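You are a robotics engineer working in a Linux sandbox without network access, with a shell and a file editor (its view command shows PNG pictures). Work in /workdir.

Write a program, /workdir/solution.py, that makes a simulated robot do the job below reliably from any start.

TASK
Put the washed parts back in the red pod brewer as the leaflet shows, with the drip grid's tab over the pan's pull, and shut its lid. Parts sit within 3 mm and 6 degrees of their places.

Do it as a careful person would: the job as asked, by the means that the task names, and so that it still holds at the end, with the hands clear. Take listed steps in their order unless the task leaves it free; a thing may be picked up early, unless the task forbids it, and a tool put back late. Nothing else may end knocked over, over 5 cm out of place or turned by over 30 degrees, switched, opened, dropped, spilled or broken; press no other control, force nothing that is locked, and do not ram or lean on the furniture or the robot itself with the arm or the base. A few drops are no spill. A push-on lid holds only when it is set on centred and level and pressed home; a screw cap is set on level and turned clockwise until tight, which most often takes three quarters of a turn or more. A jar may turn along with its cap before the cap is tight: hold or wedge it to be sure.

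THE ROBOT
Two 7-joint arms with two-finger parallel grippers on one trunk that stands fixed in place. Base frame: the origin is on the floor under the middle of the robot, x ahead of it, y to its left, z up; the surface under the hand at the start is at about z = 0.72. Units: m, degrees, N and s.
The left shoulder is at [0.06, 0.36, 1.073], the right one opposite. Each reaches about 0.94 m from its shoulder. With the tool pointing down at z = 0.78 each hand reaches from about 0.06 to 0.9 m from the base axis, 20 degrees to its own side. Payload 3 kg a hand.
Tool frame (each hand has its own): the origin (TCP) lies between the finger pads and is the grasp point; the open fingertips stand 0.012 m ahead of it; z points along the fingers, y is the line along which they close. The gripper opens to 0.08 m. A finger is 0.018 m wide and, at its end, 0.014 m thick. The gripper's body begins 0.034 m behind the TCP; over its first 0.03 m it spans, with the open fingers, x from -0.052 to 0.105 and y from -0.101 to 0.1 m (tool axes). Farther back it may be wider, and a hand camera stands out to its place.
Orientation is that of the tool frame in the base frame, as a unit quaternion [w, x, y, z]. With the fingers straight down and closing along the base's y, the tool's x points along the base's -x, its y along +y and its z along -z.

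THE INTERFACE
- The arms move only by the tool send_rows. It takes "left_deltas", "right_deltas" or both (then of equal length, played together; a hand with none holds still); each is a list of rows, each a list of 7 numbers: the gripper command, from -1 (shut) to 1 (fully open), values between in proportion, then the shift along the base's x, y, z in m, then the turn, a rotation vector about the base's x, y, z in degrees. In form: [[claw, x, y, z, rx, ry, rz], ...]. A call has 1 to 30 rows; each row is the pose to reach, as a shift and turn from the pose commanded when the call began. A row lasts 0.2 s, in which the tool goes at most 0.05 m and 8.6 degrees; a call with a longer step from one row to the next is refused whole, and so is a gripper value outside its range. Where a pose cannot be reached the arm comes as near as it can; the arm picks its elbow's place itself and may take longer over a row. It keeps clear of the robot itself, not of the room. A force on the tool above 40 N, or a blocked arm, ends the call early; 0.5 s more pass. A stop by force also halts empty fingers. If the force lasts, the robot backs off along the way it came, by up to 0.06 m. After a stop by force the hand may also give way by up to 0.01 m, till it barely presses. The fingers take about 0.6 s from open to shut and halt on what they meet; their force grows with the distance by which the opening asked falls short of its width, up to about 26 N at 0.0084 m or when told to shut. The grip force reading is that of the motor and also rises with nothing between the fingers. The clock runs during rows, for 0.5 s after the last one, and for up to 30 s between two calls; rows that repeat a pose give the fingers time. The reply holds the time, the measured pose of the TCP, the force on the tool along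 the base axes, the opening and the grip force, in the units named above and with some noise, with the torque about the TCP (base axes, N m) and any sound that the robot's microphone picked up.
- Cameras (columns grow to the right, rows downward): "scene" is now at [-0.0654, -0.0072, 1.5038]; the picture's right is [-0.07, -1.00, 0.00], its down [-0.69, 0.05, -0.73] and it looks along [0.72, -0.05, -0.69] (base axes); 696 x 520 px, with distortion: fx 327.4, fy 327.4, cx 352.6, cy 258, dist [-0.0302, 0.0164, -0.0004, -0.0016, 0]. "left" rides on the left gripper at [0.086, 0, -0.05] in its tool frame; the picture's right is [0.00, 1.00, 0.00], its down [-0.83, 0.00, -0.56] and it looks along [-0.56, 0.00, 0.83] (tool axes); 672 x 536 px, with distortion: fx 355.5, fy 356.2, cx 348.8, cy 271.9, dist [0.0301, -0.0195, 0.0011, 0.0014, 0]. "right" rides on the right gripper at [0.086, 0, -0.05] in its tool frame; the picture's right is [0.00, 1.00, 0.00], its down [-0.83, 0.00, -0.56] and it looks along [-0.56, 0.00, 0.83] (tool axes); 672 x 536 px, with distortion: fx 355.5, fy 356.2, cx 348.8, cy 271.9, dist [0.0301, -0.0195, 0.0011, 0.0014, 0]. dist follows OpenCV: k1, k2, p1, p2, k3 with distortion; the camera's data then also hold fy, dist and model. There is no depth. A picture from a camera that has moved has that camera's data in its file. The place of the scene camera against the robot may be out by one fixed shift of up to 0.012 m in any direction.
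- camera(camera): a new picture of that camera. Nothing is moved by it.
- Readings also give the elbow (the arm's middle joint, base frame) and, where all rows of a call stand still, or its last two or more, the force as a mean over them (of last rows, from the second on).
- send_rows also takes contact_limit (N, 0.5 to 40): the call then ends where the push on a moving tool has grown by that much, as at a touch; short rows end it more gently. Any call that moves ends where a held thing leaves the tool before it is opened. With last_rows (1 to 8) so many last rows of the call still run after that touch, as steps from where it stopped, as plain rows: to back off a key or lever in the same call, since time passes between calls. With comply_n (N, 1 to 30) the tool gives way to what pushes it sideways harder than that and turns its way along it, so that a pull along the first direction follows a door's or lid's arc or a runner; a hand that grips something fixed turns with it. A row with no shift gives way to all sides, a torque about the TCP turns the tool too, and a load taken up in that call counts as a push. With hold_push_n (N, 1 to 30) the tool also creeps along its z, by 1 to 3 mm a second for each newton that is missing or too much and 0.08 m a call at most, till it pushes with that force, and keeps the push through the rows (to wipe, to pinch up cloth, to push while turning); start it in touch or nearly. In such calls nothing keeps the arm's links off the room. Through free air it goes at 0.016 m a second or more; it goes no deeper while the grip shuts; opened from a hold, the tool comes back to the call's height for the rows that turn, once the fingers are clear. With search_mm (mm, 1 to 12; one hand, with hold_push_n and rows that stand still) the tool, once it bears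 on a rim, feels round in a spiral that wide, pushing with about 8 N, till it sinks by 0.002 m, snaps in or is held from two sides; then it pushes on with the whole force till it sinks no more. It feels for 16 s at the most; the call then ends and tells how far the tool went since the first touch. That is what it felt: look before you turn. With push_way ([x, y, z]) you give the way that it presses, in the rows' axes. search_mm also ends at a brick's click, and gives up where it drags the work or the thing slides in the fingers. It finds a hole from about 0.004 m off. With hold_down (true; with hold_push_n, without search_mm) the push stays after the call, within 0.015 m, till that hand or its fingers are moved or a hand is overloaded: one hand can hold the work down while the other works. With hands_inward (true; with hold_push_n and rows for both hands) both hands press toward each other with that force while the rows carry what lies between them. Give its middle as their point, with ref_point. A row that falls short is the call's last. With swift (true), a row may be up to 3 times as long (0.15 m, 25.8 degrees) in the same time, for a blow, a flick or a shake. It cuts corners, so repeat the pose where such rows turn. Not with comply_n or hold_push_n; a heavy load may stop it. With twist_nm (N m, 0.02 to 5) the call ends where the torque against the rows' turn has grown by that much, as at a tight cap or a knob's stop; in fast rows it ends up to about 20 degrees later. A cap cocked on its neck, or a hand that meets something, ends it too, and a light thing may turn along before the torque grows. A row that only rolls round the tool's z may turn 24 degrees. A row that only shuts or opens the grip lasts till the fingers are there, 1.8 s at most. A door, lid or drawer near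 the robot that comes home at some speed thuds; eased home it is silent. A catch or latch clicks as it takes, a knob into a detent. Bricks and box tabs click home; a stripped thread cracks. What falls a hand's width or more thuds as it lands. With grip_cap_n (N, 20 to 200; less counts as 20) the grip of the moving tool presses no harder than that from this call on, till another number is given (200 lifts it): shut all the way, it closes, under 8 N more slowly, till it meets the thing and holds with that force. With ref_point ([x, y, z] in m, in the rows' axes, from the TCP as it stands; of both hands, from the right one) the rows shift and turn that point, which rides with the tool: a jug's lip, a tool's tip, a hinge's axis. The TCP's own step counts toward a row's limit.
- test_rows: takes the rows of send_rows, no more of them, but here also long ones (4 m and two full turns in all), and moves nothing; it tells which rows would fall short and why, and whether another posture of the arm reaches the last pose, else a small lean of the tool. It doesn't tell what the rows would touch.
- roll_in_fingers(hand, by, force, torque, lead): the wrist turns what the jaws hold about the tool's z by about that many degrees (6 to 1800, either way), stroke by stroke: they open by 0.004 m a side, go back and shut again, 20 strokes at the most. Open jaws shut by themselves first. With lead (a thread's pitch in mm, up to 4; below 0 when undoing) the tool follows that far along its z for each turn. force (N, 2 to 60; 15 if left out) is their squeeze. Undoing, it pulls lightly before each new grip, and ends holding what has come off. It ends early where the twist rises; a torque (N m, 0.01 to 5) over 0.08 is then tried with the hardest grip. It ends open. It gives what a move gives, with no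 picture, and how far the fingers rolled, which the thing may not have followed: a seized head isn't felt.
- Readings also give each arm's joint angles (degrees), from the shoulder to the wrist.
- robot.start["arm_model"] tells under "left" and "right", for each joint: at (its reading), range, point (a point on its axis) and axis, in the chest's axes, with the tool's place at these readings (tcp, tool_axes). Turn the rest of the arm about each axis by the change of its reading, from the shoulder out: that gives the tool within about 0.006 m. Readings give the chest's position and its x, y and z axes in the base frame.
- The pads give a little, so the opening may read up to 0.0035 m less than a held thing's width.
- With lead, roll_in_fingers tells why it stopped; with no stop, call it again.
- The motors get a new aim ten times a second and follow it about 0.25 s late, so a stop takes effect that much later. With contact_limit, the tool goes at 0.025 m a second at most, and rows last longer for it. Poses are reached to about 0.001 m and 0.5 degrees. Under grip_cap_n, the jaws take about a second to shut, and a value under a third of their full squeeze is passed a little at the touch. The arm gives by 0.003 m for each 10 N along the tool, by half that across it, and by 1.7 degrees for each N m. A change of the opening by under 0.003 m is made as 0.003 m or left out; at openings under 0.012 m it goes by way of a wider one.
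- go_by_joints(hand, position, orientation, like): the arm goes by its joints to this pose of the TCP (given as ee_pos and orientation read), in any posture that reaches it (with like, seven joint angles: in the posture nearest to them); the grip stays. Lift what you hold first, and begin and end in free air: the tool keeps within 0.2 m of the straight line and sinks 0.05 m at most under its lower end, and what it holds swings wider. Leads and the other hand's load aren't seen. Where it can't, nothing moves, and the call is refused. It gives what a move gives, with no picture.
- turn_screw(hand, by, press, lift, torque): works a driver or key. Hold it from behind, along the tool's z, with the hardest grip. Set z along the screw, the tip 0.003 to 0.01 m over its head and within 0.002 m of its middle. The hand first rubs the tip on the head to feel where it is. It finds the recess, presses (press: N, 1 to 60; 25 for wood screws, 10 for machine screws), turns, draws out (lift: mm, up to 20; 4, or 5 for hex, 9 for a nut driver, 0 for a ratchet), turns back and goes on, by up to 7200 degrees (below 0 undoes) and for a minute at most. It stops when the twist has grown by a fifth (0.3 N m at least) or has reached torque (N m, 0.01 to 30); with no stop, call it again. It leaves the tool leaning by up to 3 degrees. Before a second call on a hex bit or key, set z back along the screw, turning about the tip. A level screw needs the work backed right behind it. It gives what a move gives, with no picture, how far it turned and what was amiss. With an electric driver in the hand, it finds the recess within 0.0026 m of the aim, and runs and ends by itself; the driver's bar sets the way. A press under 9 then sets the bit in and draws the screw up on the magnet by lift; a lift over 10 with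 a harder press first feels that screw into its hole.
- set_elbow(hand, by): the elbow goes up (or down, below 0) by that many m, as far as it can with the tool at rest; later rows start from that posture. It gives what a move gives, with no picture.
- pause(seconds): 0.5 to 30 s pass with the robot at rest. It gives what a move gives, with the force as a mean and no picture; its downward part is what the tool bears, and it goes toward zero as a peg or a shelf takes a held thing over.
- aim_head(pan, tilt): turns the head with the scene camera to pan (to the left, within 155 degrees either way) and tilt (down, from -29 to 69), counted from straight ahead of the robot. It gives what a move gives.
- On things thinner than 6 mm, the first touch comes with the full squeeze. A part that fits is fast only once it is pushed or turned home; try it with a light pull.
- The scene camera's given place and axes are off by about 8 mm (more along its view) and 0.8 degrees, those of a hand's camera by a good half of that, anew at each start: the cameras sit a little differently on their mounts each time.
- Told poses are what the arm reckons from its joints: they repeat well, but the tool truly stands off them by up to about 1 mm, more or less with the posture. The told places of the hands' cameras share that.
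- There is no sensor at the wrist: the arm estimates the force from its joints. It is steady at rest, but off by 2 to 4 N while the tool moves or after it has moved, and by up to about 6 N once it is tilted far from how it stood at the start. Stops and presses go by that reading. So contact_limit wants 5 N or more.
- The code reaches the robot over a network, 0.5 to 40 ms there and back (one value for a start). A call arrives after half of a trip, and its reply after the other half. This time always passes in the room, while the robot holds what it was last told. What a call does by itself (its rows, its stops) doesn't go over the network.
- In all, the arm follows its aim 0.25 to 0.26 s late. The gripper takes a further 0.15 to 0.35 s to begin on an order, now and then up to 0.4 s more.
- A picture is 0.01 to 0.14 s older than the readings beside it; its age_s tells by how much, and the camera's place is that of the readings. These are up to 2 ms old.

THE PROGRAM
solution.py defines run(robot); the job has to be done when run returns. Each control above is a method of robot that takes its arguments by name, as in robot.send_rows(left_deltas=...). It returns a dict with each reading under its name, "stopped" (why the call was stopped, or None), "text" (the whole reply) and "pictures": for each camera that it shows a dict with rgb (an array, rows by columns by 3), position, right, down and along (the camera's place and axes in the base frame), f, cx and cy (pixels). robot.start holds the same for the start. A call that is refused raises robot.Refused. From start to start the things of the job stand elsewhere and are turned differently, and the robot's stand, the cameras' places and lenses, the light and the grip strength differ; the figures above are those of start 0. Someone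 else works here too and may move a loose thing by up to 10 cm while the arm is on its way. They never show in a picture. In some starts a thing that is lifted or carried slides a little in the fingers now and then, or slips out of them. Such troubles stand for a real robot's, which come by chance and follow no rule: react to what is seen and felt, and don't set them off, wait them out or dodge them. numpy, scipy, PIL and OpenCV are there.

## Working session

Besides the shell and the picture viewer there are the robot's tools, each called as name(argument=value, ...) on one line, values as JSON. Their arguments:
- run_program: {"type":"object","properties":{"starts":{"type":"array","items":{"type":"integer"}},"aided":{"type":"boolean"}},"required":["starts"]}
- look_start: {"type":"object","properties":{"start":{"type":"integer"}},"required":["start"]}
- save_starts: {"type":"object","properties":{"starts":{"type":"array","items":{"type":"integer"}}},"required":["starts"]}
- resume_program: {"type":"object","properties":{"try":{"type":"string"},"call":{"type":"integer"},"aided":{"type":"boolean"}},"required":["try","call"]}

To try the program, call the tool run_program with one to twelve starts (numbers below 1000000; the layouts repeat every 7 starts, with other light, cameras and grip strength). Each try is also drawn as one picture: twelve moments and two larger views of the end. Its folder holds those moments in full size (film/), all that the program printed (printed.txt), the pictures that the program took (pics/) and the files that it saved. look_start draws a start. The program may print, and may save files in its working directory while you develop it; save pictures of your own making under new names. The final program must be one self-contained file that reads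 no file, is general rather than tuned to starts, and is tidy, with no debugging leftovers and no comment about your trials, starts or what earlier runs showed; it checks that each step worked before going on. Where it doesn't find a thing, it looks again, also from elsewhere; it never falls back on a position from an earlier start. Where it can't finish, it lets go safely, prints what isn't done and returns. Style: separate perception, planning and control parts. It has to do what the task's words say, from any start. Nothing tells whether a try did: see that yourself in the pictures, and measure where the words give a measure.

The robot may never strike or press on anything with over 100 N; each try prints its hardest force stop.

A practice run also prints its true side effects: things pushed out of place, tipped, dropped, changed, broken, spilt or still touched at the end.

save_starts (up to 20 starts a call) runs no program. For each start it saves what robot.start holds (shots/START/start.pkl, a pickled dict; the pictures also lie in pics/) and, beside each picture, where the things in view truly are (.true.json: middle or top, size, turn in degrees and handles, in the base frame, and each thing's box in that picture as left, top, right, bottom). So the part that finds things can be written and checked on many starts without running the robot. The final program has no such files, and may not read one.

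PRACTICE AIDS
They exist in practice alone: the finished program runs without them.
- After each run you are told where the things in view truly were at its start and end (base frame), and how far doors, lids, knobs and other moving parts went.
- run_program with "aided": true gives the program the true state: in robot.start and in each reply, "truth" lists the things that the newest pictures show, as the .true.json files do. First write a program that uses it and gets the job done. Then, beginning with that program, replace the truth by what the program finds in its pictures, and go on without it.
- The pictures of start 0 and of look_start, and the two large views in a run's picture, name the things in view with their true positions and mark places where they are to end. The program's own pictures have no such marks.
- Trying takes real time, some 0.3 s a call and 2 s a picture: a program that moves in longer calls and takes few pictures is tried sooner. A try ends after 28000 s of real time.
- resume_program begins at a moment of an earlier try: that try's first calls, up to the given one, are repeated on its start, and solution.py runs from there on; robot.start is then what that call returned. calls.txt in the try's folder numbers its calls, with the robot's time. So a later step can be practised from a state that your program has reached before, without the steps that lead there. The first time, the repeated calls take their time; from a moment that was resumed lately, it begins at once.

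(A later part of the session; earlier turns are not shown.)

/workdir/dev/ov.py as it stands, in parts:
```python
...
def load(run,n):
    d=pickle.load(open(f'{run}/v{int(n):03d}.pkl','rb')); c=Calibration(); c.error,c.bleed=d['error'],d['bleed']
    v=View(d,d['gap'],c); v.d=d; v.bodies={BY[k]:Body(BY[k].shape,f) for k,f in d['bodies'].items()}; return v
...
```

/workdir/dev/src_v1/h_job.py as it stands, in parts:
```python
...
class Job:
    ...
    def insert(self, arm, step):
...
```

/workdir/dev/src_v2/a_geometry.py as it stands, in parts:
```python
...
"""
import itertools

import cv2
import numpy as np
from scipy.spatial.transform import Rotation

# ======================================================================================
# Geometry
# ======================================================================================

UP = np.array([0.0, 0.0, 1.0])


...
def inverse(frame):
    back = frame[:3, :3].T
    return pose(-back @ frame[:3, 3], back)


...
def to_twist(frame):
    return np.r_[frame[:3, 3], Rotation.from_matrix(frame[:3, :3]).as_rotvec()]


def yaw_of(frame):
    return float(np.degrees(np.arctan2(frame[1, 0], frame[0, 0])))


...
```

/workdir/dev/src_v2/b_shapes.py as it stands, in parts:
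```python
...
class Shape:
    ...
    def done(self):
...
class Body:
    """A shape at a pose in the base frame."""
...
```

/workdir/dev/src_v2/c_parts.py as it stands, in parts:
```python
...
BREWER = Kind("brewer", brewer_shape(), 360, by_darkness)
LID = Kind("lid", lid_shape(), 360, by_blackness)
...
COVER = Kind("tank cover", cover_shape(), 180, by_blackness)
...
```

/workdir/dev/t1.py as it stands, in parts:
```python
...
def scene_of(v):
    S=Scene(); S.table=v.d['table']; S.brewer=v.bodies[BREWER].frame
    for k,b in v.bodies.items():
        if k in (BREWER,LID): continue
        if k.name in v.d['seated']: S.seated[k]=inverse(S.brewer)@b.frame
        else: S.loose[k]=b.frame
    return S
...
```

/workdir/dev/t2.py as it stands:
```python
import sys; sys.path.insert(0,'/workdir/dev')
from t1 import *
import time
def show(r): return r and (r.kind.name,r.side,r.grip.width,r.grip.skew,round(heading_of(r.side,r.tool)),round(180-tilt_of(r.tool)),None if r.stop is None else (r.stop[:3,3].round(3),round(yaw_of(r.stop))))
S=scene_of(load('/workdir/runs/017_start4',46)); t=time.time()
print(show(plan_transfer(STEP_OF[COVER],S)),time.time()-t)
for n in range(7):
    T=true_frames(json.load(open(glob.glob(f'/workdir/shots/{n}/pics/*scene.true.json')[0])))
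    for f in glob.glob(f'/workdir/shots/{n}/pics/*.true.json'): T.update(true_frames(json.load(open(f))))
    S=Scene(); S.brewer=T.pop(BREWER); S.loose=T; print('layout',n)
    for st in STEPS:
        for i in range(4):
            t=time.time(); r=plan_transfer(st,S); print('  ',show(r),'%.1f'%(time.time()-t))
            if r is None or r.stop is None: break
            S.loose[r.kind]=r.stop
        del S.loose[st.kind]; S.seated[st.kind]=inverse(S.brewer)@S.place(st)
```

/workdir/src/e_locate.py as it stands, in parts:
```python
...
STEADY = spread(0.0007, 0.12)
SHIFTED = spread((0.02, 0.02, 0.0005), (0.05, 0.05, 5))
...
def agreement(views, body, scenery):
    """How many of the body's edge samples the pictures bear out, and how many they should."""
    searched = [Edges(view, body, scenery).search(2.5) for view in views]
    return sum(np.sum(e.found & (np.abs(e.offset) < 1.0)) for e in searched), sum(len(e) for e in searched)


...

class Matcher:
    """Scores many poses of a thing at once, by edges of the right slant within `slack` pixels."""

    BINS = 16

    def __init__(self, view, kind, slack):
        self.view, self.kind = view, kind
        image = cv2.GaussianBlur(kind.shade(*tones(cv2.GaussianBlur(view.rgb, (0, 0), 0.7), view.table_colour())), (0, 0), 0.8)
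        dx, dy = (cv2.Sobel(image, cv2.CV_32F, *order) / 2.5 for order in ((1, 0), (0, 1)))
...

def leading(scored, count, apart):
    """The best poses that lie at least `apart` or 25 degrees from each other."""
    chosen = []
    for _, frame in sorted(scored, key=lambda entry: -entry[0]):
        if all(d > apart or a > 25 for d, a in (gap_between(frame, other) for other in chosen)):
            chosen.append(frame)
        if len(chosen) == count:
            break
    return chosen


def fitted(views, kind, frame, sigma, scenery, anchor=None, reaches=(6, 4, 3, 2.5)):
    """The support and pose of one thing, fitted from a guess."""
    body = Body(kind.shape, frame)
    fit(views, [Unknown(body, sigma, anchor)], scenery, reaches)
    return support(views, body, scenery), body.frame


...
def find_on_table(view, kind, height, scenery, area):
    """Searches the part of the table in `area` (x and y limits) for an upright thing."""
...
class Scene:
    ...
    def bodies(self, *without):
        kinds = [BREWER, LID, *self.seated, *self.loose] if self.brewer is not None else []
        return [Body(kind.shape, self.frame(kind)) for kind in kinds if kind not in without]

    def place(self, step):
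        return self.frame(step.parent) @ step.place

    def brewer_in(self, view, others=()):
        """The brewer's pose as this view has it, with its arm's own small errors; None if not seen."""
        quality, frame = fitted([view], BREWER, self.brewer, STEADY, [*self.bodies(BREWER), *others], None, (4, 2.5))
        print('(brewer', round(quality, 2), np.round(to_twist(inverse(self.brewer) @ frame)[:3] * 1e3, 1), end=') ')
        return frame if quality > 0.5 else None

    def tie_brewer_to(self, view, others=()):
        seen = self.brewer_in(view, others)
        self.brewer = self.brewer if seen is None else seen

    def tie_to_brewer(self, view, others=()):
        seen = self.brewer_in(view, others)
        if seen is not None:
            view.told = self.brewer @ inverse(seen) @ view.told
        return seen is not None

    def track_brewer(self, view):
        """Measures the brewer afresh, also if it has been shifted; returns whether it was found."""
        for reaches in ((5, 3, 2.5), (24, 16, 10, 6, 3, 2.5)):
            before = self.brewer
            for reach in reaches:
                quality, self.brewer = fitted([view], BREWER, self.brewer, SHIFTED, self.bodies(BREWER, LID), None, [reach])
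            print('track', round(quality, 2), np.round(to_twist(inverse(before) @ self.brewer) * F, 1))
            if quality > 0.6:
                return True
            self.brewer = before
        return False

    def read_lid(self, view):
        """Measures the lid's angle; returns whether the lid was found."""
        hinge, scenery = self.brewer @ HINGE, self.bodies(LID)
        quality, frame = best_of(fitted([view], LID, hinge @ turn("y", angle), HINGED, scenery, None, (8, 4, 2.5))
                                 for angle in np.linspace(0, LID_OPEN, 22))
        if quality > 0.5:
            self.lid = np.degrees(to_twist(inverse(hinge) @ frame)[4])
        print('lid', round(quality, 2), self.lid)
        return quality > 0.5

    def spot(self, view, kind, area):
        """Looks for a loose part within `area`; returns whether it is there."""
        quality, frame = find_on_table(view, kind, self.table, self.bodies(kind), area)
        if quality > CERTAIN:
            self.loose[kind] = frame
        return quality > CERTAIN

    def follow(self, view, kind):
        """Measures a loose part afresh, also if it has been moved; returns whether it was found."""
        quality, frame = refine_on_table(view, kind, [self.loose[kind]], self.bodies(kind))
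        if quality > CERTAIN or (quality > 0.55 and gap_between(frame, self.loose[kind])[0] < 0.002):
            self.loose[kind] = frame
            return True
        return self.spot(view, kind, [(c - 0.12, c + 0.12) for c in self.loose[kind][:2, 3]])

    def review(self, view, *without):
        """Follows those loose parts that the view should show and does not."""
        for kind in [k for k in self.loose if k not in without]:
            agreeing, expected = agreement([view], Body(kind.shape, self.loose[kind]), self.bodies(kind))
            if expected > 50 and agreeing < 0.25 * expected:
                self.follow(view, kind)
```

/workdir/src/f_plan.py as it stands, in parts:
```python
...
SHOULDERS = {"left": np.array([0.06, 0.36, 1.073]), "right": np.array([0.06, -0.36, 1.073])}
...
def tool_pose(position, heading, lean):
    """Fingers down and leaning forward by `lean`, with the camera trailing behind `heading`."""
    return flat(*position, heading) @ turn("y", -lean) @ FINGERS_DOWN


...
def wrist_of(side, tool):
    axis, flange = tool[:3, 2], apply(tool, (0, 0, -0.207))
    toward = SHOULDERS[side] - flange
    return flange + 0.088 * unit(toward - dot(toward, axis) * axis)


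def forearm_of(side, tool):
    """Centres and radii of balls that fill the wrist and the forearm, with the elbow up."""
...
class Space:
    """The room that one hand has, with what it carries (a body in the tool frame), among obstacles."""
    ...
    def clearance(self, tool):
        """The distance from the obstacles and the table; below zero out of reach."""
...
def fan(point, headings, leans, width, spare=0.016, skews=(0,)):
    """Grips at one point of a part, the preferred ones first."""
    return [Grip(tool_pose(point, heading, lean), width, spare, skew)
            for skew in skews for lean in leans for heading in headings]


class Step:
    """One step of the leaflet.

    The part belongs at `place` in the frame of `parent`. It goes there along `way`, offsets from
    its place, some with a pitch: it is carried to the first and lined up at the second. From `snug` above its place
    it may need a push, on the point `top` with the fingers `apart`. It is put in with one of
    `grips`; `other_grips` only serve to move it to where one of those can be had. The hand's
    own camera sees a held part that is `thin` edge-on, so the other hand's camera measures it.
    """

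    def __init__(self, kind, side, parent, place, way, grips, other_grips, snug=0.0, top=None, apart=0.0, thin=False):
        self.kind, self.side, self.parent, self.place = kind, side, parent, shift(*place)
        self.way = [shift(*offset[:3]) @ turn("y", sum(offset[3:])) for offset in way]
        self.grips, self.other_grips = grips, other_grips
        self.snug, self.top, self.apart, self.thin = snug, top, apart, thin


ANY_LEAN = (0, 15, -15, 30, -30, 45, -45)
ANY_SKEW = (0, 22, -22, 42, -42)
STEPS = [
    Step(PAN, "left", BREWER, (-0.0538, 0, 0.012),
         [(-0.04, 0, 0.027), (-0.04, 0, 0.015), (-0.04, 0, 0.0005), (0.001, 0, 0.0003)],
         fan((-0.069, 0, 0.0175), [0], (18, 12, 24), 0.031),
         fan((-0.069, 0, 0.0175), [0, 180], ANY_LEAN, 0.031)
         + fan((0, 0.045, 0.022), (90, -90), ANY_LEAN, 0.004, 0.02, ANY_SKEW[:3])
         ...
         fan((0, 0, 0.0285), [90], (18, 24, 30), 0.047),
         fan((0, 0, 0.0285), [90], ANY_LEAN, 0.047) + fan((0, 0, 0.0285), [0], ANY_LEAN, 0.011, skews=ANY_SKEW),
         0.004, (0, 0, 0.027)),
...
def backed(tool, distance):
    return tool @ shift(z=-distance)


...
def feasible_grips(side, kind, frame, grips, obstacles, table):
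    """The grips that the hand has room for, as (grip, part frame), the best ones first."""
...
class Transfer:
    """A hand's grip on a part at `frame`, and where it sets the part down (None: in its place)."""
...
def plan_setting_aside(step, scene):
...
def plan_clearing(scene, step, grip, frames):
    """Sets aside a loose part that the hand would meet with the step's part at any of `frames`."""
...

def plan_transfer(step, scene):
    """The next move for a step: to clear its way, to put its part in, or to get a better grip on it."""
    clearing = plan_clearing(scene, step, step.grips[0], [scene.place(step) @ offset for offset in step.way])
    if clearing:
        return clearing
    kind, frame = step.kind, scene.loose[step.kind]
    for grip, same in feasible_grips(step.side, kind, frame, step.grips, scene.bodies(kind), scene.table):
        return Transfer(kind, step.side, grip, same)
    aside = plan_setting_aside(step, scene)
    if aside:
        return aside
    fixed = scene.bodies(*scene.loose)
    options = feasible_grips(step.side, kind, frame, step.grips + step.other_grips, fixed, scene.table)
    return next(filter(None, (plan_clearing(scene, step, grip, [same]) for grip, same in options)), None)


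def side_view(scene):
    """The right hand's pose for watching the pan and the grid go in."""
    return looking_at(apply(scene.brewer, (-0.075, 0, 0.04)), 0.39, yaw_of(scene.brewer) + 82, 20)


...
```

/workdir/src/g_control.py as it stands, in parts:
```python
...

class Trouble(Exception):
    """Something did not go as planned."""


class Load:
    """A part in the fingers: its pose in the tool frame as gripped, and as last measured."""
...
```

View /workdir/start0/pics/000_scene.png

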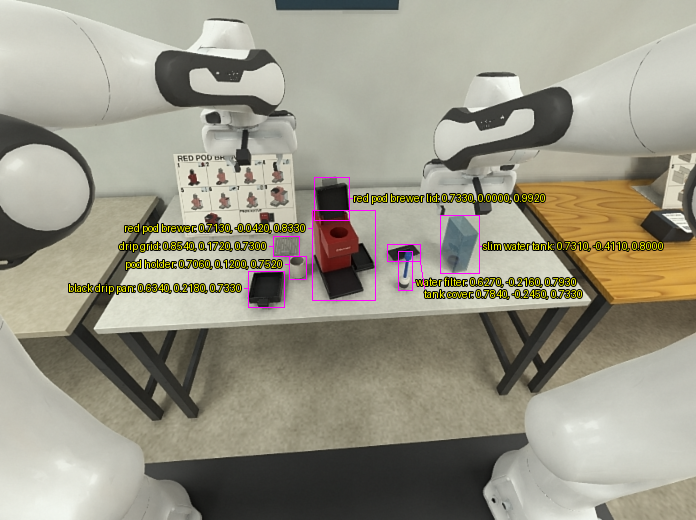

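```bash
cd /workdir && cat > dev/t3.py <<'E'
import sys; sys.path.insert(0,'/workdir/dev')
from t1 import *
S=scene_of(load('/workdir/runs/017_start4',46))
print({k.name:(f[:3,3].round(3),round(yaw_of(f))) for k,f in S.loose.items()}, S.brewer[:3,3], yaw_of(S.brewer))
fr=S.loose[COVER]; obs=S.bodies(COVER)
sp=Space('right',.06,obs,S.table)
for h in range(-90,100,10):
    row=[]
    for lean in (15,20,25,30,35,40,45):
        t=tool_pose(fr[:3,3]+[0,0,.0285],h,lean)
        c,r=forearm_of('right',t)
        row.append('%6.3f/%6.3f'%(np.linalg.norm(wrist_of('right',t)-SHOULDERS['right']),min(sp.clearance(backed(t,d)) for d in (0,.03,.055))))
    print(h,' '.join(row))
E
python3 dev/t3.py; grep -n -B3 -A3 'stop' runs/017_start4/printed.txt | tail -40; grep -n '0.88[0-9] -0.22\|0.89 -0.22' runs/017_start4/joints.txt
```

```text
{'tank cover': (array([ 0.91, -0.23,  0.72]), -92), 'pod holder': (array([0.73, 0.12, 0.72]), -1)} [ 0.71 -0.    0.72] 11.929461301501156
-90  0.794/-1.000  0.798/-1.000  0.803/-1.000  0.809/-1.000  0.814/-1.000  0.821/-1.000  0.827/-1.000
-80  0.785/-1.000  0.787/-1.000  0.789/-1.000  0.792/-1.000  0.795/-1.000  0.798/-1.000  0.802/-1.000
-70  0.777/-1.000  0.776/-1.000  0.775/-1.000  0.775/-1.000  0.776/-1.000  0.777/-1.000  0.779/-1.000
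-60  0.769/-1.000  0.765/-1.000  0.762/-1.000  0.760/-1.000  0.758/-1.000  0.757/-1.000  0.757/-1.000
-50  0.761/-1.000  0.755/-1.000  0.750/-1.000  0.746/-1.000  0.742/-1.000  0.740/-1.000  0.738/-1.000
-40  0.755/-1.000  0.747/-1.000  0.740/-1.000  0.734/-1.000  0.729/-1.000  0.725/-1.000  0.722/-1.000
-30  0.749/-1.000  0.740/-1.000  0.731/-1.000  0.724/-1.000  0.719/-1.000  0.714/-1.000  0.710/-0.008
-20  0.745/-1.000  0.734/-1.000  0.725/-1.000  0.717/-1.000  0.711/-0.023  0.706/-0.007  0.703/-0.008
-10  0.742/-1.000  0.730/-1.000  0.721/-1.000  0.713/-0.023  0.706/-0.014  0.702/-0.002  0.699/-0.008
0  0.740/-1.000  0.728/-1.000  0.718/-1.000  0.710/-0.016  0.704/-0.011  0.700/-0.001  0.698/-0.008
10  0.739/-1.000  0.728/-1.000  0.717/-1.000  0.709/-0.009  0.703/-0.008  0.699/-0.005  0.697/-0.008
20  0.740/-1.000  0.729/-1.000  0.719/-1.000  0.710/ 0.001  0.704/ 0.002  0.700/ 0.002  0.698/-0.008
30  0.742/-1.000  0.731/-1.000  0.722/-1.000  0.714/-1.000  0.707/ 0.012  0.703/ 0.002  0.699/-0.008
40  0.746/-1.000  0.735/-1.000  0.726/-1.000  0.719/-1.000  0.713/ 0.012  0.708/ 0.002  0.704/-0.008
50  0.750/-1.000  0.741/-1.000  0.733/-1.000  0.727/-1.000  0.721/-1.000  0.716/-1.000  0.713/-0.008
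60  0.756/-1.000  0.749/-1.000  0.742/-1.000  0.737/-1.000  0.732/-1.000  0.728/-1.000  0.725/-1.000
70  0.763/-1.000  0.758/-1.000  0.753/-1.000  0.749/-1.000  0.746/-1.000  0.744/-1.000  0.742/-1.000
80  0.771/-1.000  0.768/-1.000  0.765/-1.000  0.763/-1.000  0.762/-1.000  0.762/-1.000  0.762/-1.000
90  0.779/-1.000  0.778/-1.000  0.778/-1.000  0.779/-1.000  0.780/-1.000  0.782/-1.000  0.785/-1.000
65:PLAN water filter at (0.7174,-0.2134,0.7194) yaw 0.0 tilt 0: ('water filter', 'right', 'w 0.02 heading 45 lean 15 stop', None) 0.6s
66-[v39 t=233] follow water filter True 0.99 [-0.6  0.3 -0.5  0.9]
67-[v40 t=235] follow water filter True 0.95 [ 0.1  0.2  0.2 -0.3]
68-gap 0.0197 0.02
--
78-[v45 t=280] (brewer 0.82 [0.1 0.1 0. ]) placed water filter 0.56 [ 0.1  0.1 -1.7 -0.2  0.1  0. ] ERR [-1.   1.2 -1.8] tilt 0.2/0
79-   flat 0.56 [ 0.3 -1.1 -0.   0.   0.   0. ]
80-
81:PLAN tank cover at (0.9131,-0.2287,0.7197) yaw -92.4 tilt 0: ('tank cover', 'right', 'w 0.047 heading -2 lean 30 stop', None) 0.1s
82-[v46 t=288] follow tank cover True 0.99 [-0.9  0.9 -0.8 -0.1]
83-<<short right 10 mm 1.0 deg goal (0.8865,-0.2267,0.7951) yaw 177.5 tilt 150 heading -2 stretch 0.674 [22.4, 66.8, -18.3, 66.5, 17.8, 19.2, 6.9] >>
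84-<<short right 6 mm 0.7 deg goal (0.8865,-0.2267,0.7951) yaw 177.5 tilt 150 heading -2 stretch 0.674 [21.7, 66.8, -17.3, 66.6, 17.8, 19.3, 5.8] >>
85:<<stop 292.9 stopped in row 2 (right hand): the arm was blocked (forearm on something outside); the commanded pose is now t at [0.887, -0.234, 0.809] >>
86:TROUBLE tank cover the right arm stopped: stopped in row 2 (right hand): the arm was blocked (forearm on something outside); the commanded pose is now the measured one
87-
88:PLAN tank cover at (0.9140,-0.2278,0.7190) yaw -92.5 tilt 0: ('tank cover', 'right', 'w 0.047 heading -2 lean 30 stop', None) 0.1s
89-[v47 t=296] follow tank cover True 0.99 [ 0.   0.2 -0.3 -0. ]
90-<<short right 6 mm 0.4 deg goal (0.8867,-0.2267,0.7948) yaw 177.5 tilt 150 heading -3 stretch 0.674 [21.5, 66.7, -17.0, 66.8, 16.1, 19.1, 7.3] >>
91-<<short right 4 mm 0.4 deg goal (0.8867,-0.2267,0.7948) yaw 177.5 tilt 150 heading -3 stretch 0.674 [21.7, 66.9, -17.4, 66.8, 16.0, 19.3, 7.8] >>
92-<<short right 3 mm 0.6 deg goal (0.8867,-0.2267,0.7948) yaw 177.5 tilt 150 heading -3 stretch 0.674 [21.6, 66.8, -17.0, 67.0, 16.2, 18.6, 7.4] >>
93-TROUBLE tank cover the right arm fell short
94-
95:PLAN tank cover at (0.9142,-0.2279,0.7187) yaw -92.5 tilt 0: ('tank cover', 'right', 'w 0.047 heading -3 lean 30 stop', None) 0.1s
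96-<<short right 13 mm 1.2 deg goal (0.8867,-0.2267,0.9097) yaw 177.5 tilt 150 heading -3 stretch 0.660 [23.6, 54.2, -18.7, 74.0, 14.0, 25.9, 6.9] >>
97-[v48 t=305] follow tank cover True 0.99 [-0.1  0.  -0.  -0.1]
98-<<short right 7 mm 0.5 deg goal (0.8867,-0.2266,0.7948) yaw 177.4 tilt 150 heading -3 stretch 0.674 [22.2, 67.0, -18.1, 66.5, 17.7, 19.4, 6.5] >>
99-<<short right 5 mm 0.6 deg goal (0.8867,-0.2266,0.7948) yaw 177.4 tilt 150 heading -3 stretch 0.674 [22.1, 67.0, -17.9, 66.8, 17.9, 19.2, 6.7] >>
100:<<stop 310.0 stopped in row 3 (right hand): the arm was blocked (forearm on something outside); the commanded pose is now t at [0.89, -0.227, 0.8] >>
101:TROUBLE tank cover the right arm stopped: stopped in row 3 (right hand): the arm was blocked (forearm on something outside); the commanded pose is now the measured one
102-
103:PLAN tank cover at (0.9142,-0.2278,0.7186) yaw -92.6 tilt 0: ('tank cover', 'right', 'w 0.047 heading -3 lean 30 stop', None) 0.1s
104-[v49 t=313] follow tank cover True 0.99 [ 0.   0.1 -0.1  0. ]
105-[v50 t=316] follow tank cover True 0.96 [-0.3  0.5  0.6  0. ]
106:<<stop 316.8 stopped in row 3 (right hand): the arm was blocked; the commanded pose is now the measured one at [0.898, -0.229, 0.787] >>
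107:TROUBLE tank cover the right arm stopped: stopped in row 3 (right hand): the arm was blocked; the commanded pose is now the measured one
108-
109:PLAN tank cover at (0.9148,-0.2276,0.7191) yaw -92.5 tilt 0: ('tank cover', 'right', 'w 0.047 heading -3 lean 30 stop', None) 0.1s
110-[v51 t=320] follow tank cover True 0.99 [ 0.4 -0.7 -0.5  0.1]
111-[v52 t=323] follow tank cover True 0.96 [-0.6  0.6  0.8 -0.1]
112-gap 0.0492 0.047
```

```bash
cd /workdir && grep -n -E 'left the tool|slipped' runs/*/printed.txt | cut -c1-260; grep -n -A12 'PLAN drip pan' runs/017_start4/printed.txt | cut -c1-220 | head -50
```

```text
runs/008_start1/printed.txt:49:<<stop 207.3 stopped in row 17 (right hand): the held thing left the tool; the commanded pose is now the measured one >>
runs/008_start1/printed.txt:51:TROUBLE tank cover the right arm stopped: stopped in row 17 (right hand): the held thing left the tool; the commanded pose is now the measured one
runs/010_start1/printed.txt:26:<<stop 109.0 stopped in row 5 (left hand): the held thing left the tool; the commanded pose is now the measured one at [0.662, 0.39, 0.759] >>
runs/010_start1/printed.txt:66:    raise Dropped("the part slipped out of the fingers")
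runs/010_start1/printed.txt:67:<run_path>.Dropped: the part slipped out of the fingers
runs/017_start4/printed.txt:22:<<stop 95.4 stopped in row 7 (left hand): the held thing left the tool; the commanded pose is now the measured one at [0.571, 0.19, 0.777] >>
runs/017_start4/printed.txt:23:TROUBLE drip pan the drip pan slipped out of the fingers
runs/017_start5/printed.txt:76:<<stop 291.6 stopped in row 10 (right hand): the held thing left the tool; the commanded pose is now the measured one at [0.774, -0.283, 0.935] >>
runs/017_start5/printed.txt:78:TROUBLE tank cover the tank cover slipped out of the fingers
12:PLAN drip pan at (0.6908,0.2230,0.7197) yaw -0.8 tilt 0: ('drip pan', 'left', 'w 0.031 heading -1 lean 18 stop', None) 0.1s
13-[v11 t=74] follow drip pan True 0.99 [ 0.5 -0.3 -0.2  0. ]
14-[v12 t=76] find drip pan 0.84 (0.6974,0.2861,0.7199) yaw -0.7 tilt 0 1.4s
15-follow drip pan True 0.84 [ 5.2 63.6  0.4  0.1]
16-TROUBLE drip pan the drip pan has been moved
17-
18:PLAN drip pan at (0.6974,0.2861,0.7199) yaw -0.7 tilt 0: ('drip pan', 'left', 'w 0.031 heading -1 lean 18 stop', None) 0.1s
19-[v13 t=83] follow drip pan True 0.99 [ 0.1 -0.2 -0.3 -0. ]
20-[v14 t=85] follow drip pan True 0.93 [ 0.3 -0.4  0.5 -0. ]
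21-gap 0.0319 0.031
22-<<stop 95.4 stopped in row 7 (left hand): the held thing left the tool; the commanded pose is now the measured one at [0.571, 0.19, 0.777] >>
23-TROUBLE drip pan the drip pan slipped out of the fingers
24-[v15 t=107] find drip pan 0.99 (0.6680,0.2313,0.7197) yaw -0.3 tilt 0 3.9s
25-
26:PLAN drip pan at (0.6680,0.2313,0.7197) yaw -0.3 tilt 0: ('drip pan', 'left', 'w 0.031 heading -0 lean 18 stop', None) 0.1s
27-[v16 t=120] follow drip pan True 0.99 [ 0.5 -0.4 -0.3  0.1]
28-[v17 t=122] follow drip pan True 0.93 [-0.   0.2  0.4 -0. ]
29-gap 0.0319 0.031
30-[v18 t=136] (brewer 0.89 [0.2 0.2 0.1]) held 0.96 0.96 0.96 hold [ 0.4 -0.   0.6  0.3  0.1  0. ] at [-41.   -0.8  26.5   0.2   0.   -0.5] ERR [-0.6  0.4 -1.2] tilt 0.2/0
31-[v19 t=137] (brewer 0.89 [0.2 0.2 0.1]) held 0.91 0.91 0.91 hold [ 0.4 -0.   0.6  0.3  0.1  0. ] at [-39.1   0.1  15.4   0.2   0.1  -0. ] ERR [ 0.1 -0.4 -1.3] tilt 0.3/0
32-[v20 t=138] (brewer 0.89 [0.2 0.2 0. ]) held 0.91 0.91 0.91 hold [ 0.4 -0.   0.6  0.3  0.1  0. ] at [-40.3  -0.7  15.1   0.2   0.1  -0. ] ERR [ 0.1 -0.4 -0.6] tilt 0.3/0
33-[v21 t=140] (brewer 0.89 [0.1 0.2 0.1]) held 0.91 0.91 0.91 hold [ 0.4 -0.   0.6  0.3  0.1  0. ] at [-40.3   0.5  14.9   0.2   0.1  -0. ] ERR [-0.1 -0.3 -0.8] tilt 0.3/0
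34-[v22 t=142] (brewer 0.89 [0.1 0.2 0.1]) held 0.85 0.86 0.86 hold [ 0.3 -0.1  0.6  0.3  0.1  0. ] at [-39.8  -0.1   0.5   0.2   0.1   0. ] ERR [-0.5  0.2 -1.1] tilt 0.3/0
35-stage [-40.    0.    0.5] False [ 0.8  0.9 -0.4] [-39.8  -0.1   0.5   0.2   0.1   0. ]
36-[v23 t=145] (brewer 0.9 [0.3 0.2 0.1]) held 0.71 0.8 0.8 hold [ 0.9 -0.1  0.6  0.2  0.1 -0.4] at [-0.4 -0.  -0.2  0.1  0.2  0.2] ERR [-0.9  0.6 -0.8] tilt 0.2/0
37-stage [1.  0.  0.3] False [-2.7 -1.  -0.5] [-0.4 -0.  -0.2  0.1  0.2  0.2]
38-[v24 t=149] (brewer 0.33 [ 0.1 -0.2  0.3]) [v25 t=149] (brewer 0.9 [0.2 0.2 0.1]) placed drip pan 0.84 [-0.1 -1.1  0.4 -0.3 -0.1 -0.4] ERR [-0.5 -0.2 -0.3] tilt 0.3/0
```

```bash
cd /workdir && python3 - <<'E'
import re
p='src/f_plan.py'; s=open(p).read()
s=s.replace('''def plan_transfer(step, scene):
    """The next move for a step: to clear its way, to put its part in, or to get a better grip on it."""
    clearing = plan_clearing(scene, step, step.grips[0], [scene.place(step) @ offset for offset in step.way])
    if clearing:
        return clearing
''','''def plan_ahead(step, scene):
    """Sets aside a later part that no hand could get at once the step's part is in."""
    later = scene.after(step)
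    for other in STEPS:
        if other.kind in later.loose and not any(
                feasible_grips(other.side, other.kind, later.loose[other.kind], grips,
                               later.bodies(*later.loose), later.table)
                for grips in (other.grips, other.other_grips)):
            return plan_setting_aside(other, scene)
    return None


def plan_transfer(step, scene):
    """The next move for a step: to clear its way, to put its part in, or to get a better grip on it."""
    clearing = plan_clearing(scene, step, step.grips[0], [scene.place(step) @ offset for offset in step.way])
    clearing = clearing or plan_ahead(step, scene)
    if clearing:
        return clearing
''')
s=s.replace('''    its place, some with a pitch: it is carried to the first and lined up at the second. From `snug` above its place
    it may need a push, on the point `top` with the fingers `apart`. It is put in with one of
    `grips`; `other_grips` only serve to move it to where one of those can be had. The hand's
    own camera sees a held part that is `thin` edge-on, so the other hand's camera measures it.
''','''    its place, some with a pitch: it is carried to the first and lined up at the second. From
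    `snug` above its place it may need a push, on the point `top` with the fingers `apart`. It is
    put in with one of `grips`; `other_grips` only serve to move it to where one of those can be
    had. The hand's own camera sees a held part that is `thin` edge-on, so the other hand's
    camera measures it.
''')
s=s.replace('''fan((0, 0, 0.0285), [90], ANY_LEAN, 0.047) + fan((0, 0, 0.0285), [0], ANY_LEAN, 0.011, skews=ANY_SKEW),''','''fan((0, 0, 0.0285), [90], ANY_LEAN, 0.047) + fan((0, 0, 0.0285), [0], ANY_LEAN, 0.011, skews=ANY_SKEW),''')
s=s.replace("ANY_LEAN = (0, 15, -15, 30, -30, 45, -45)","ANY_LEAN = (0, 15, -15, 30, -30, 37, 45, -45)")
open(p,'w').write(s)

p='src/e_locate.py'; s=open(p).read()
s=s.replace('''    def brewer_in(self, view, others=()):
        """The brewer's pose as this view has it, with its arm's own small errors; None if not seen."""
        quality, frame = fitted([view], BREWER, self.brewer, STEADY, [*self.bodies(BREWER), *others], None, (4, 2.5))
        print('(brewer', round(quality, 2), np.round(to_twist(inverse(self.brewer) @ frame)[:3] * 1e3, 1), end=') ')
        return frame if quality > 0.5 else None

    def tie_brewer_to(self, view, others=()):
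        seen = self.brewer_in(view, others)
        self.brewer = self.brewer if seen is None else seen

    def tie_to_brewer(self, view, others=()):
        seen = self.brewer_in(view, others)
        if seen is not None:
            view.told = self.brewer @ inverse(seen) @ view.told
        return seen is not None

    def track_brewer(self, view):
        """Measures the brewer afresh, also if it has been shifted; returns whether it was found."""
        for reaches in ((5, 3, 2.5), (24, 16, 10, 6, 3, 2.5)):
            before = self.brewer
            for reach in reaches:
                quality, self.brewer = fitted([view], BREWER, self.brewer, SHIFTED, self.bodies(BREWER, LID), None, [reach])
            print('track', round(quality, 2), np.round(to_twist(inverse(before) @ self.brewer) * F, 1))
            if quality > 0.6:
                return True
            self.brewer = before
        return False
''','''    def after(self, step):
        """The scene as it will be once a step is done."""
        later = copy.copy(self)
        later.loose = {kind: frame for kind, frame in self.loose.items() if kind is not step.kind}
        later.seated = {**self.seated, step.kind: inverse(self.brewer) @ self.place(step)}
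        return later

    def brewer_in(self, view, others=()):
        """The brewer's pose as this view has it, with its arm's own small errors."""
        scenery = [*self.bodies(BREWER), *others]
        quality, frame = fitted([view], BREWER, self.brewer, STEADY, scenery, None, (4, 2.5))
        if quality < 0.5 and is_missing(view, Body(BREWER.shape, frame), scenery, 150):
            raise Trouble("the brewer is no longer where it was")
        return frame if quality > 0.5 else self.brewer

    def tie_brewer_to(self, view, others=()):
        self.brewer = self.brewer_in(view, others)

    def tie_to_brewer(self, view, others=()):
        view.told = self.brewer @ inverse(self.brewer_in(view, others)) @ view.told

    def track_brewer(self, view, others=()):
        """Measures the brewer afresh, also if it has been shifted; returns whether it was found."""
        before = self.brewer
        for reaches in ((5, 3, 2.5), (24, 16, 10, 6, 3, 2.5), None):
            guess = before
            if reaches is None:
                guess = find_on_table(view, BREWER, self.table, others, around(before))[1]
            self.brewer = before if guess is None else guess
            for reach in reaches or (5, 3, 2.5):
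                scenery = [*self.bodies(BREWER, LID), *others]
                quality, self.brewer = fitted([view], BREWER, self.brewer, SHIFTED, scenery, None, [reach])
            if quality > 0.6:
                return True
        self.brewer = before
        return False
''')
s=s.replace('''        print('lid', round(quality, 2), self.lid)
''','')
s=s.replace('''        return self.spot(view, kind, [(c - 0.12, c + 0.12) for c in self.loose[kind][:2, 3]])''','''        return self.spot(view, kind, around(self.loose[kind]))''')
s=s.replace('''            agreeing, expected = agreement([view], Body(kind.shape, self.loose[kind]), self.bodies(kind))
            if expected > 50 and agreeing < 0.25 * expected:
''','''            if is_missing(view, Body(kind.shape, self.loose[kind]), self.bodies(kind), 50):
''')
s=s.replace('''class Matcher:''','''def is_missing(view, body, scenery, samples):
    """Whether the view should show at least so many samples of the body, and does not."""
    agreeing, expected = agreement([view], body, scenery)
    return expected > samples and agreeing < 0.22 * expected


class Matcher:''')
s=s.replace('''def leading(scored''','''def around(frame):
    """The area into which a thing may have been shifted."""
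    return [(middle - 0.12, middle + 0.12) for middle in frame[:2, 3]]


def leading(scored''')
open(p,'w').write(s)

p='src/a_geometry.py'; s=open(p).read()
s=s.replace('import itertools\n','import copy\nimport itertools\n')
s=s.replace('''from scipy.spatial.transform import Rotation

''','''from scipy.spatial.transform import Rotation


class Trouble(Exception):
    """Something did not go as planned."""


''',1)
open(p,'w').write(s)
p='src/g_control.py'; s=open(p).read()
s=s.replace('''class Trouble(Exception):
    """Something did not go as planned."""


''','')
open(p,'w').write(s)
E
python3 dev/t2.py
```

```text
None 2.4151103496551514
layout 0
   ('drip pan', 'left', 0.031, 0, -1, 18, None) 2.0
   ('drip grid', 'left', 0.005, 0, -89, 15, (array([0.7 , 0.29, 0.72]), 0)) 2.0
   ('drip grid', 'left', 0.032, 0, 0, 28, None) 1.2
   ('water tank', 'right', 0.003, 0, 100, 15, None) 1.2
   ('water filter', 'right', 0.02, 0, 41, 15, None) 1.2
   ('tank cover', 'right', 0.047, 0, 18, 18, None) 0.5
   ('pod holder', 'left', 0.051, 0, -41, 15, None) 0.4
layout 1
   ('pod holder', 'left', 0.051, 0, -1, 0, (array([0.81, 0.39, 0.72]), 0)) 2.0
   ('drip pan', 'left', 0.031, 0, 43, 18, None) 1.2
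   ('drip grid', 'left', 0.032, 0, -24, 28, None) 1.2
   ('water tank', 'right', 0.003, 0, 87, 15, None) 1.2
   ('water filter', 'right', 0.02, 0, 52, 15, None) 1.2
   ('tank cover', 'right', 0.047, 0, 19, 18, None) 0.5
   ('pod holder', 'left', 0.051, 0, 0, 15, None) 0.4
layout 2
   ('pod holder', 'left', 0.051, 0, -5, 15, (array([0.65, 0.34, 0.72]), 0)) 2.0
   ('drip pan', 'left', 0.031, 0, -9, 18, None) 1.2
   ('drip grid', 'left', 0.032, 0, 28, 28, None) 1.2
   ('water tank', 'right', 0.003, 0, 71, 15, None) 2.0
   ('water filter', 'right', 0.02, 0, 43, 15, None) 2.1
   ('tank cover', 'right', 0.011, 0, 104, 0, (array([ 0.69, -0.34,  0.72]), 0)) 1.5
   ('tank cover', 'right', 0.047, 0, 90, 18, None) 0.6
   ('pod holder', 'left', 0.051, 0, 0, 15, None) 0.5
layout 3
   ('drip pan', 'left', 0.031, 0, -14, 18, None) 1.2
   ('drip grid', 'left', 0.032, 0, 5, 28, None) 1.3
   ('water tank', 'right', 0.003, 0, 109, 15, None) 1.2
   ('water filter', 'right', 0.02, 0, 39, 15, None) 1.1
   ('tank cover', 'right', 0.047, 0, 5, 30, None) 0.5
   ('pod holder', 'left', 0.051, 0, -11, 15, None) 0.4
layout 4
   ('drip pan', 'left', 0.031, 0, -1, 18, None) 1.2
   ('drip grid', 'left', 0.032, 0, 25, 28, None) 1.1
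   ('water tank', 'right', 0.003, 0, 100, 15, None) 2.4
   ('water filter', 'right', 0.02, 0, 51, 15, None) 2.5
   None 2.3
   ('pod holder', 'left', 0.051, 0, -46, 15, None) 0.4
layout 5
   ('drip pan', 'left', 0.031, 0, -14, 18, None) 1.9
   ('drip grid', 'left', 0.005, 0, -73, 15, (array([0.69, 0.29, 0.72]), 0)) 1.9
   ('drip grid', 'left', 0.032, 0, 0, 28, None) 1.1
   ('water tank', 'right', 0.003, 0, 98, 15, None) 1.2
   ('water filter', 'right', 0.02, 0, 44, 15, None) 1.1
   ('tank cover', 'right', 0.047, 0, -26, 18, None) 0.5
   ('pod holder', 'left', 0.051, 0, -18, 15, None) 0.4
layout 6
   ('drip pan', 'left', 0.031, 0, 5, 18, None) 1.1
   ('drip grid', 'left', 0.032, 0, -4, 28, None) 1.1
   ('water tank', 'right', 0.003, 0, 97, 15, None) 1.1
   ('water filter', 'right', 0.02, 0, 40, 15, None) 1.1
   ('tank cover', 'right', 0.047, 0, -10, 24, None) 0.5
   ('pod holder', 'left', 0.051, 0, -45, 15, None) 0.4
```

```bash
cd /workdir && python3 - <<'E'
p='src/f_plan.py'; s=open(p).read()
a=s.index('def plan_ahead'); b=s.index('def side_view')
s=s[:a]+'''def plan_access(step, scene):
    """Sets a part aside for a better grip, or else whatever keeps the hand from it."""
    aside = plan_setting_aside(step, scene)
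    if aside:
        return aside
    options = feasible_grips(step.side, step.kind, scene.loose[step.kind], step.grips + step.other_grips,
                             scene.bodies(*scene.loose), scene.table)
    return next(filter(None, (plan_clearing(scene, step, grip, [same]) for grip, same in options)), None)


def plan_ahead(step, scene):
    """Fetches a later part that the hand could not get at once the step's part is in."""
    later = scene.after(step)
    for other in STEPS:
        if other.kind in later.loose and not any(
                feasible_grips(other.side, other.kind, later.loose[other.kind], [grip], later.bodies(*later.loose), later.table)
                for grip in other.grips + other.other_grips):
            return plan_access(other, scene)
    return None


def plan_transfer(step, scene):
    """The next move for a step: to clear its way, to put its part in, or to get a better grip on it."""
    clearing = plan_clearing(scene, step, step.grips[0], [scene.place(step) @ offset for offset in step.way])
    clearing = clearing or plan_ahead(step, scene)
    if clearing:
        return clearing
    kind = step.kind
    for grip, same in feasible_grips(step.side, kind, scene.loose[kind], step.grips, scene.bodies(kind), scene.table):
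        return Transfer(kind, step.side, grip, same)
    return plan_access(step, scene)


'''+s[b:]
open(p,'w').write(s)
E
python3 dev/t2.py | grep -A10 'layout 4'; sed -i 's/ANY_SKEW = (0, 22, -22, 42, -42)/ANY_SKEW = (0, 20, -20, 36, -36, 48, -48)/' src/f_plan.py;  python3 dev/t2.py | grep -A10 -E 'layout [24]'
```

```text
layout 4
   ('drip pan', 'left', 0.031, 0, -1, 18, None) 0.5
   ('drip grid', 'left', 0.032, 0, 25, 28, None) 0.5
   ('water filter', 'right', 0.02, 0, 51, 0, (array([ 0.67, -0.3 ,  0.72]), 0)) 4.7
   ('tank cover', 'right', 0.047, 0, -3, 30, (array([ 0.79, -0.22,  0.72]), 20)) 1.6
   ('water tank', 'right', 0.003, 0, 100, 15, None) 0.5
   ('water filter', 'right', 0.02, 0, 45, 15, None) 0.9
   ('tank cover', 'right', 0.047, 0, 110, 18, None) 0.3
   ('pod holder', 'left', 0.051, 0, -46, 15, None) 0.4
layout 5
   ('drip pan', 'left', 0.031, 0, -14, 18, None) 0.5
layout 2
   ('pod holder', 'left', 0.051, 0, -5, 15, (array([0.65, 0.34, 0.72]), 0)) 1.8
   ('drip pan', 'left', 0.031, 0, -9, 18, None) 0.5
   ('drip grid', 'left', 0.032, 0, 28, 28, None) 0.5
   ('water tank', 'right', 0.003, 0, 71, 15, None) 0.6
   ('water filter', 'right', 0.02, 0, 43, 15, None) 1.0
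   ('tank cover', 'right', 0.011, 0, 104, 0, (array([ 0.69, -0.34,  0.72]), 0)) 1.3
   ('tank cover', 'right', 0.047, 0, 90, 18, None) 0.3
   ('pod holder', 'left', 0.051, 0, 0, 15, None) 0.4
layout 3
   ('drip pan', 'left', 0.031, 0, -14, 18, None) 0.5
--
layout 4
   ('drip pan', 'left', 0.031, 0, -1, 18, None) 0.5
   ('drip grid', 'left', 0.032, 0, 25, 28, None) 0.5
   ('water tank', 'right', 0.003, 0, 100, 15, None) 1.2
   ('water filter', 'right', 0.02, 0, 51, 15, None) 1.6
   ('tank cover', 'right', 0.011, -48, 39, 37, (array([ 0.71, -0.3 ,  0.72]), 0)) 1.0
   ('tank cover', 'right', 0.047, 0, 90, 18, None) 0.2
   ('pod holder', 'left', 0.051, 0, -46, 15, None) 0.4
layout 5
   ('drip pan', 'left', 0.031, 0, -14, 18, None) 0.5
   ('drip grid', 'left', 0.005, 0, -73, 15, (array([0.69, 0.29, 0.72]), 0)) 1.4
```

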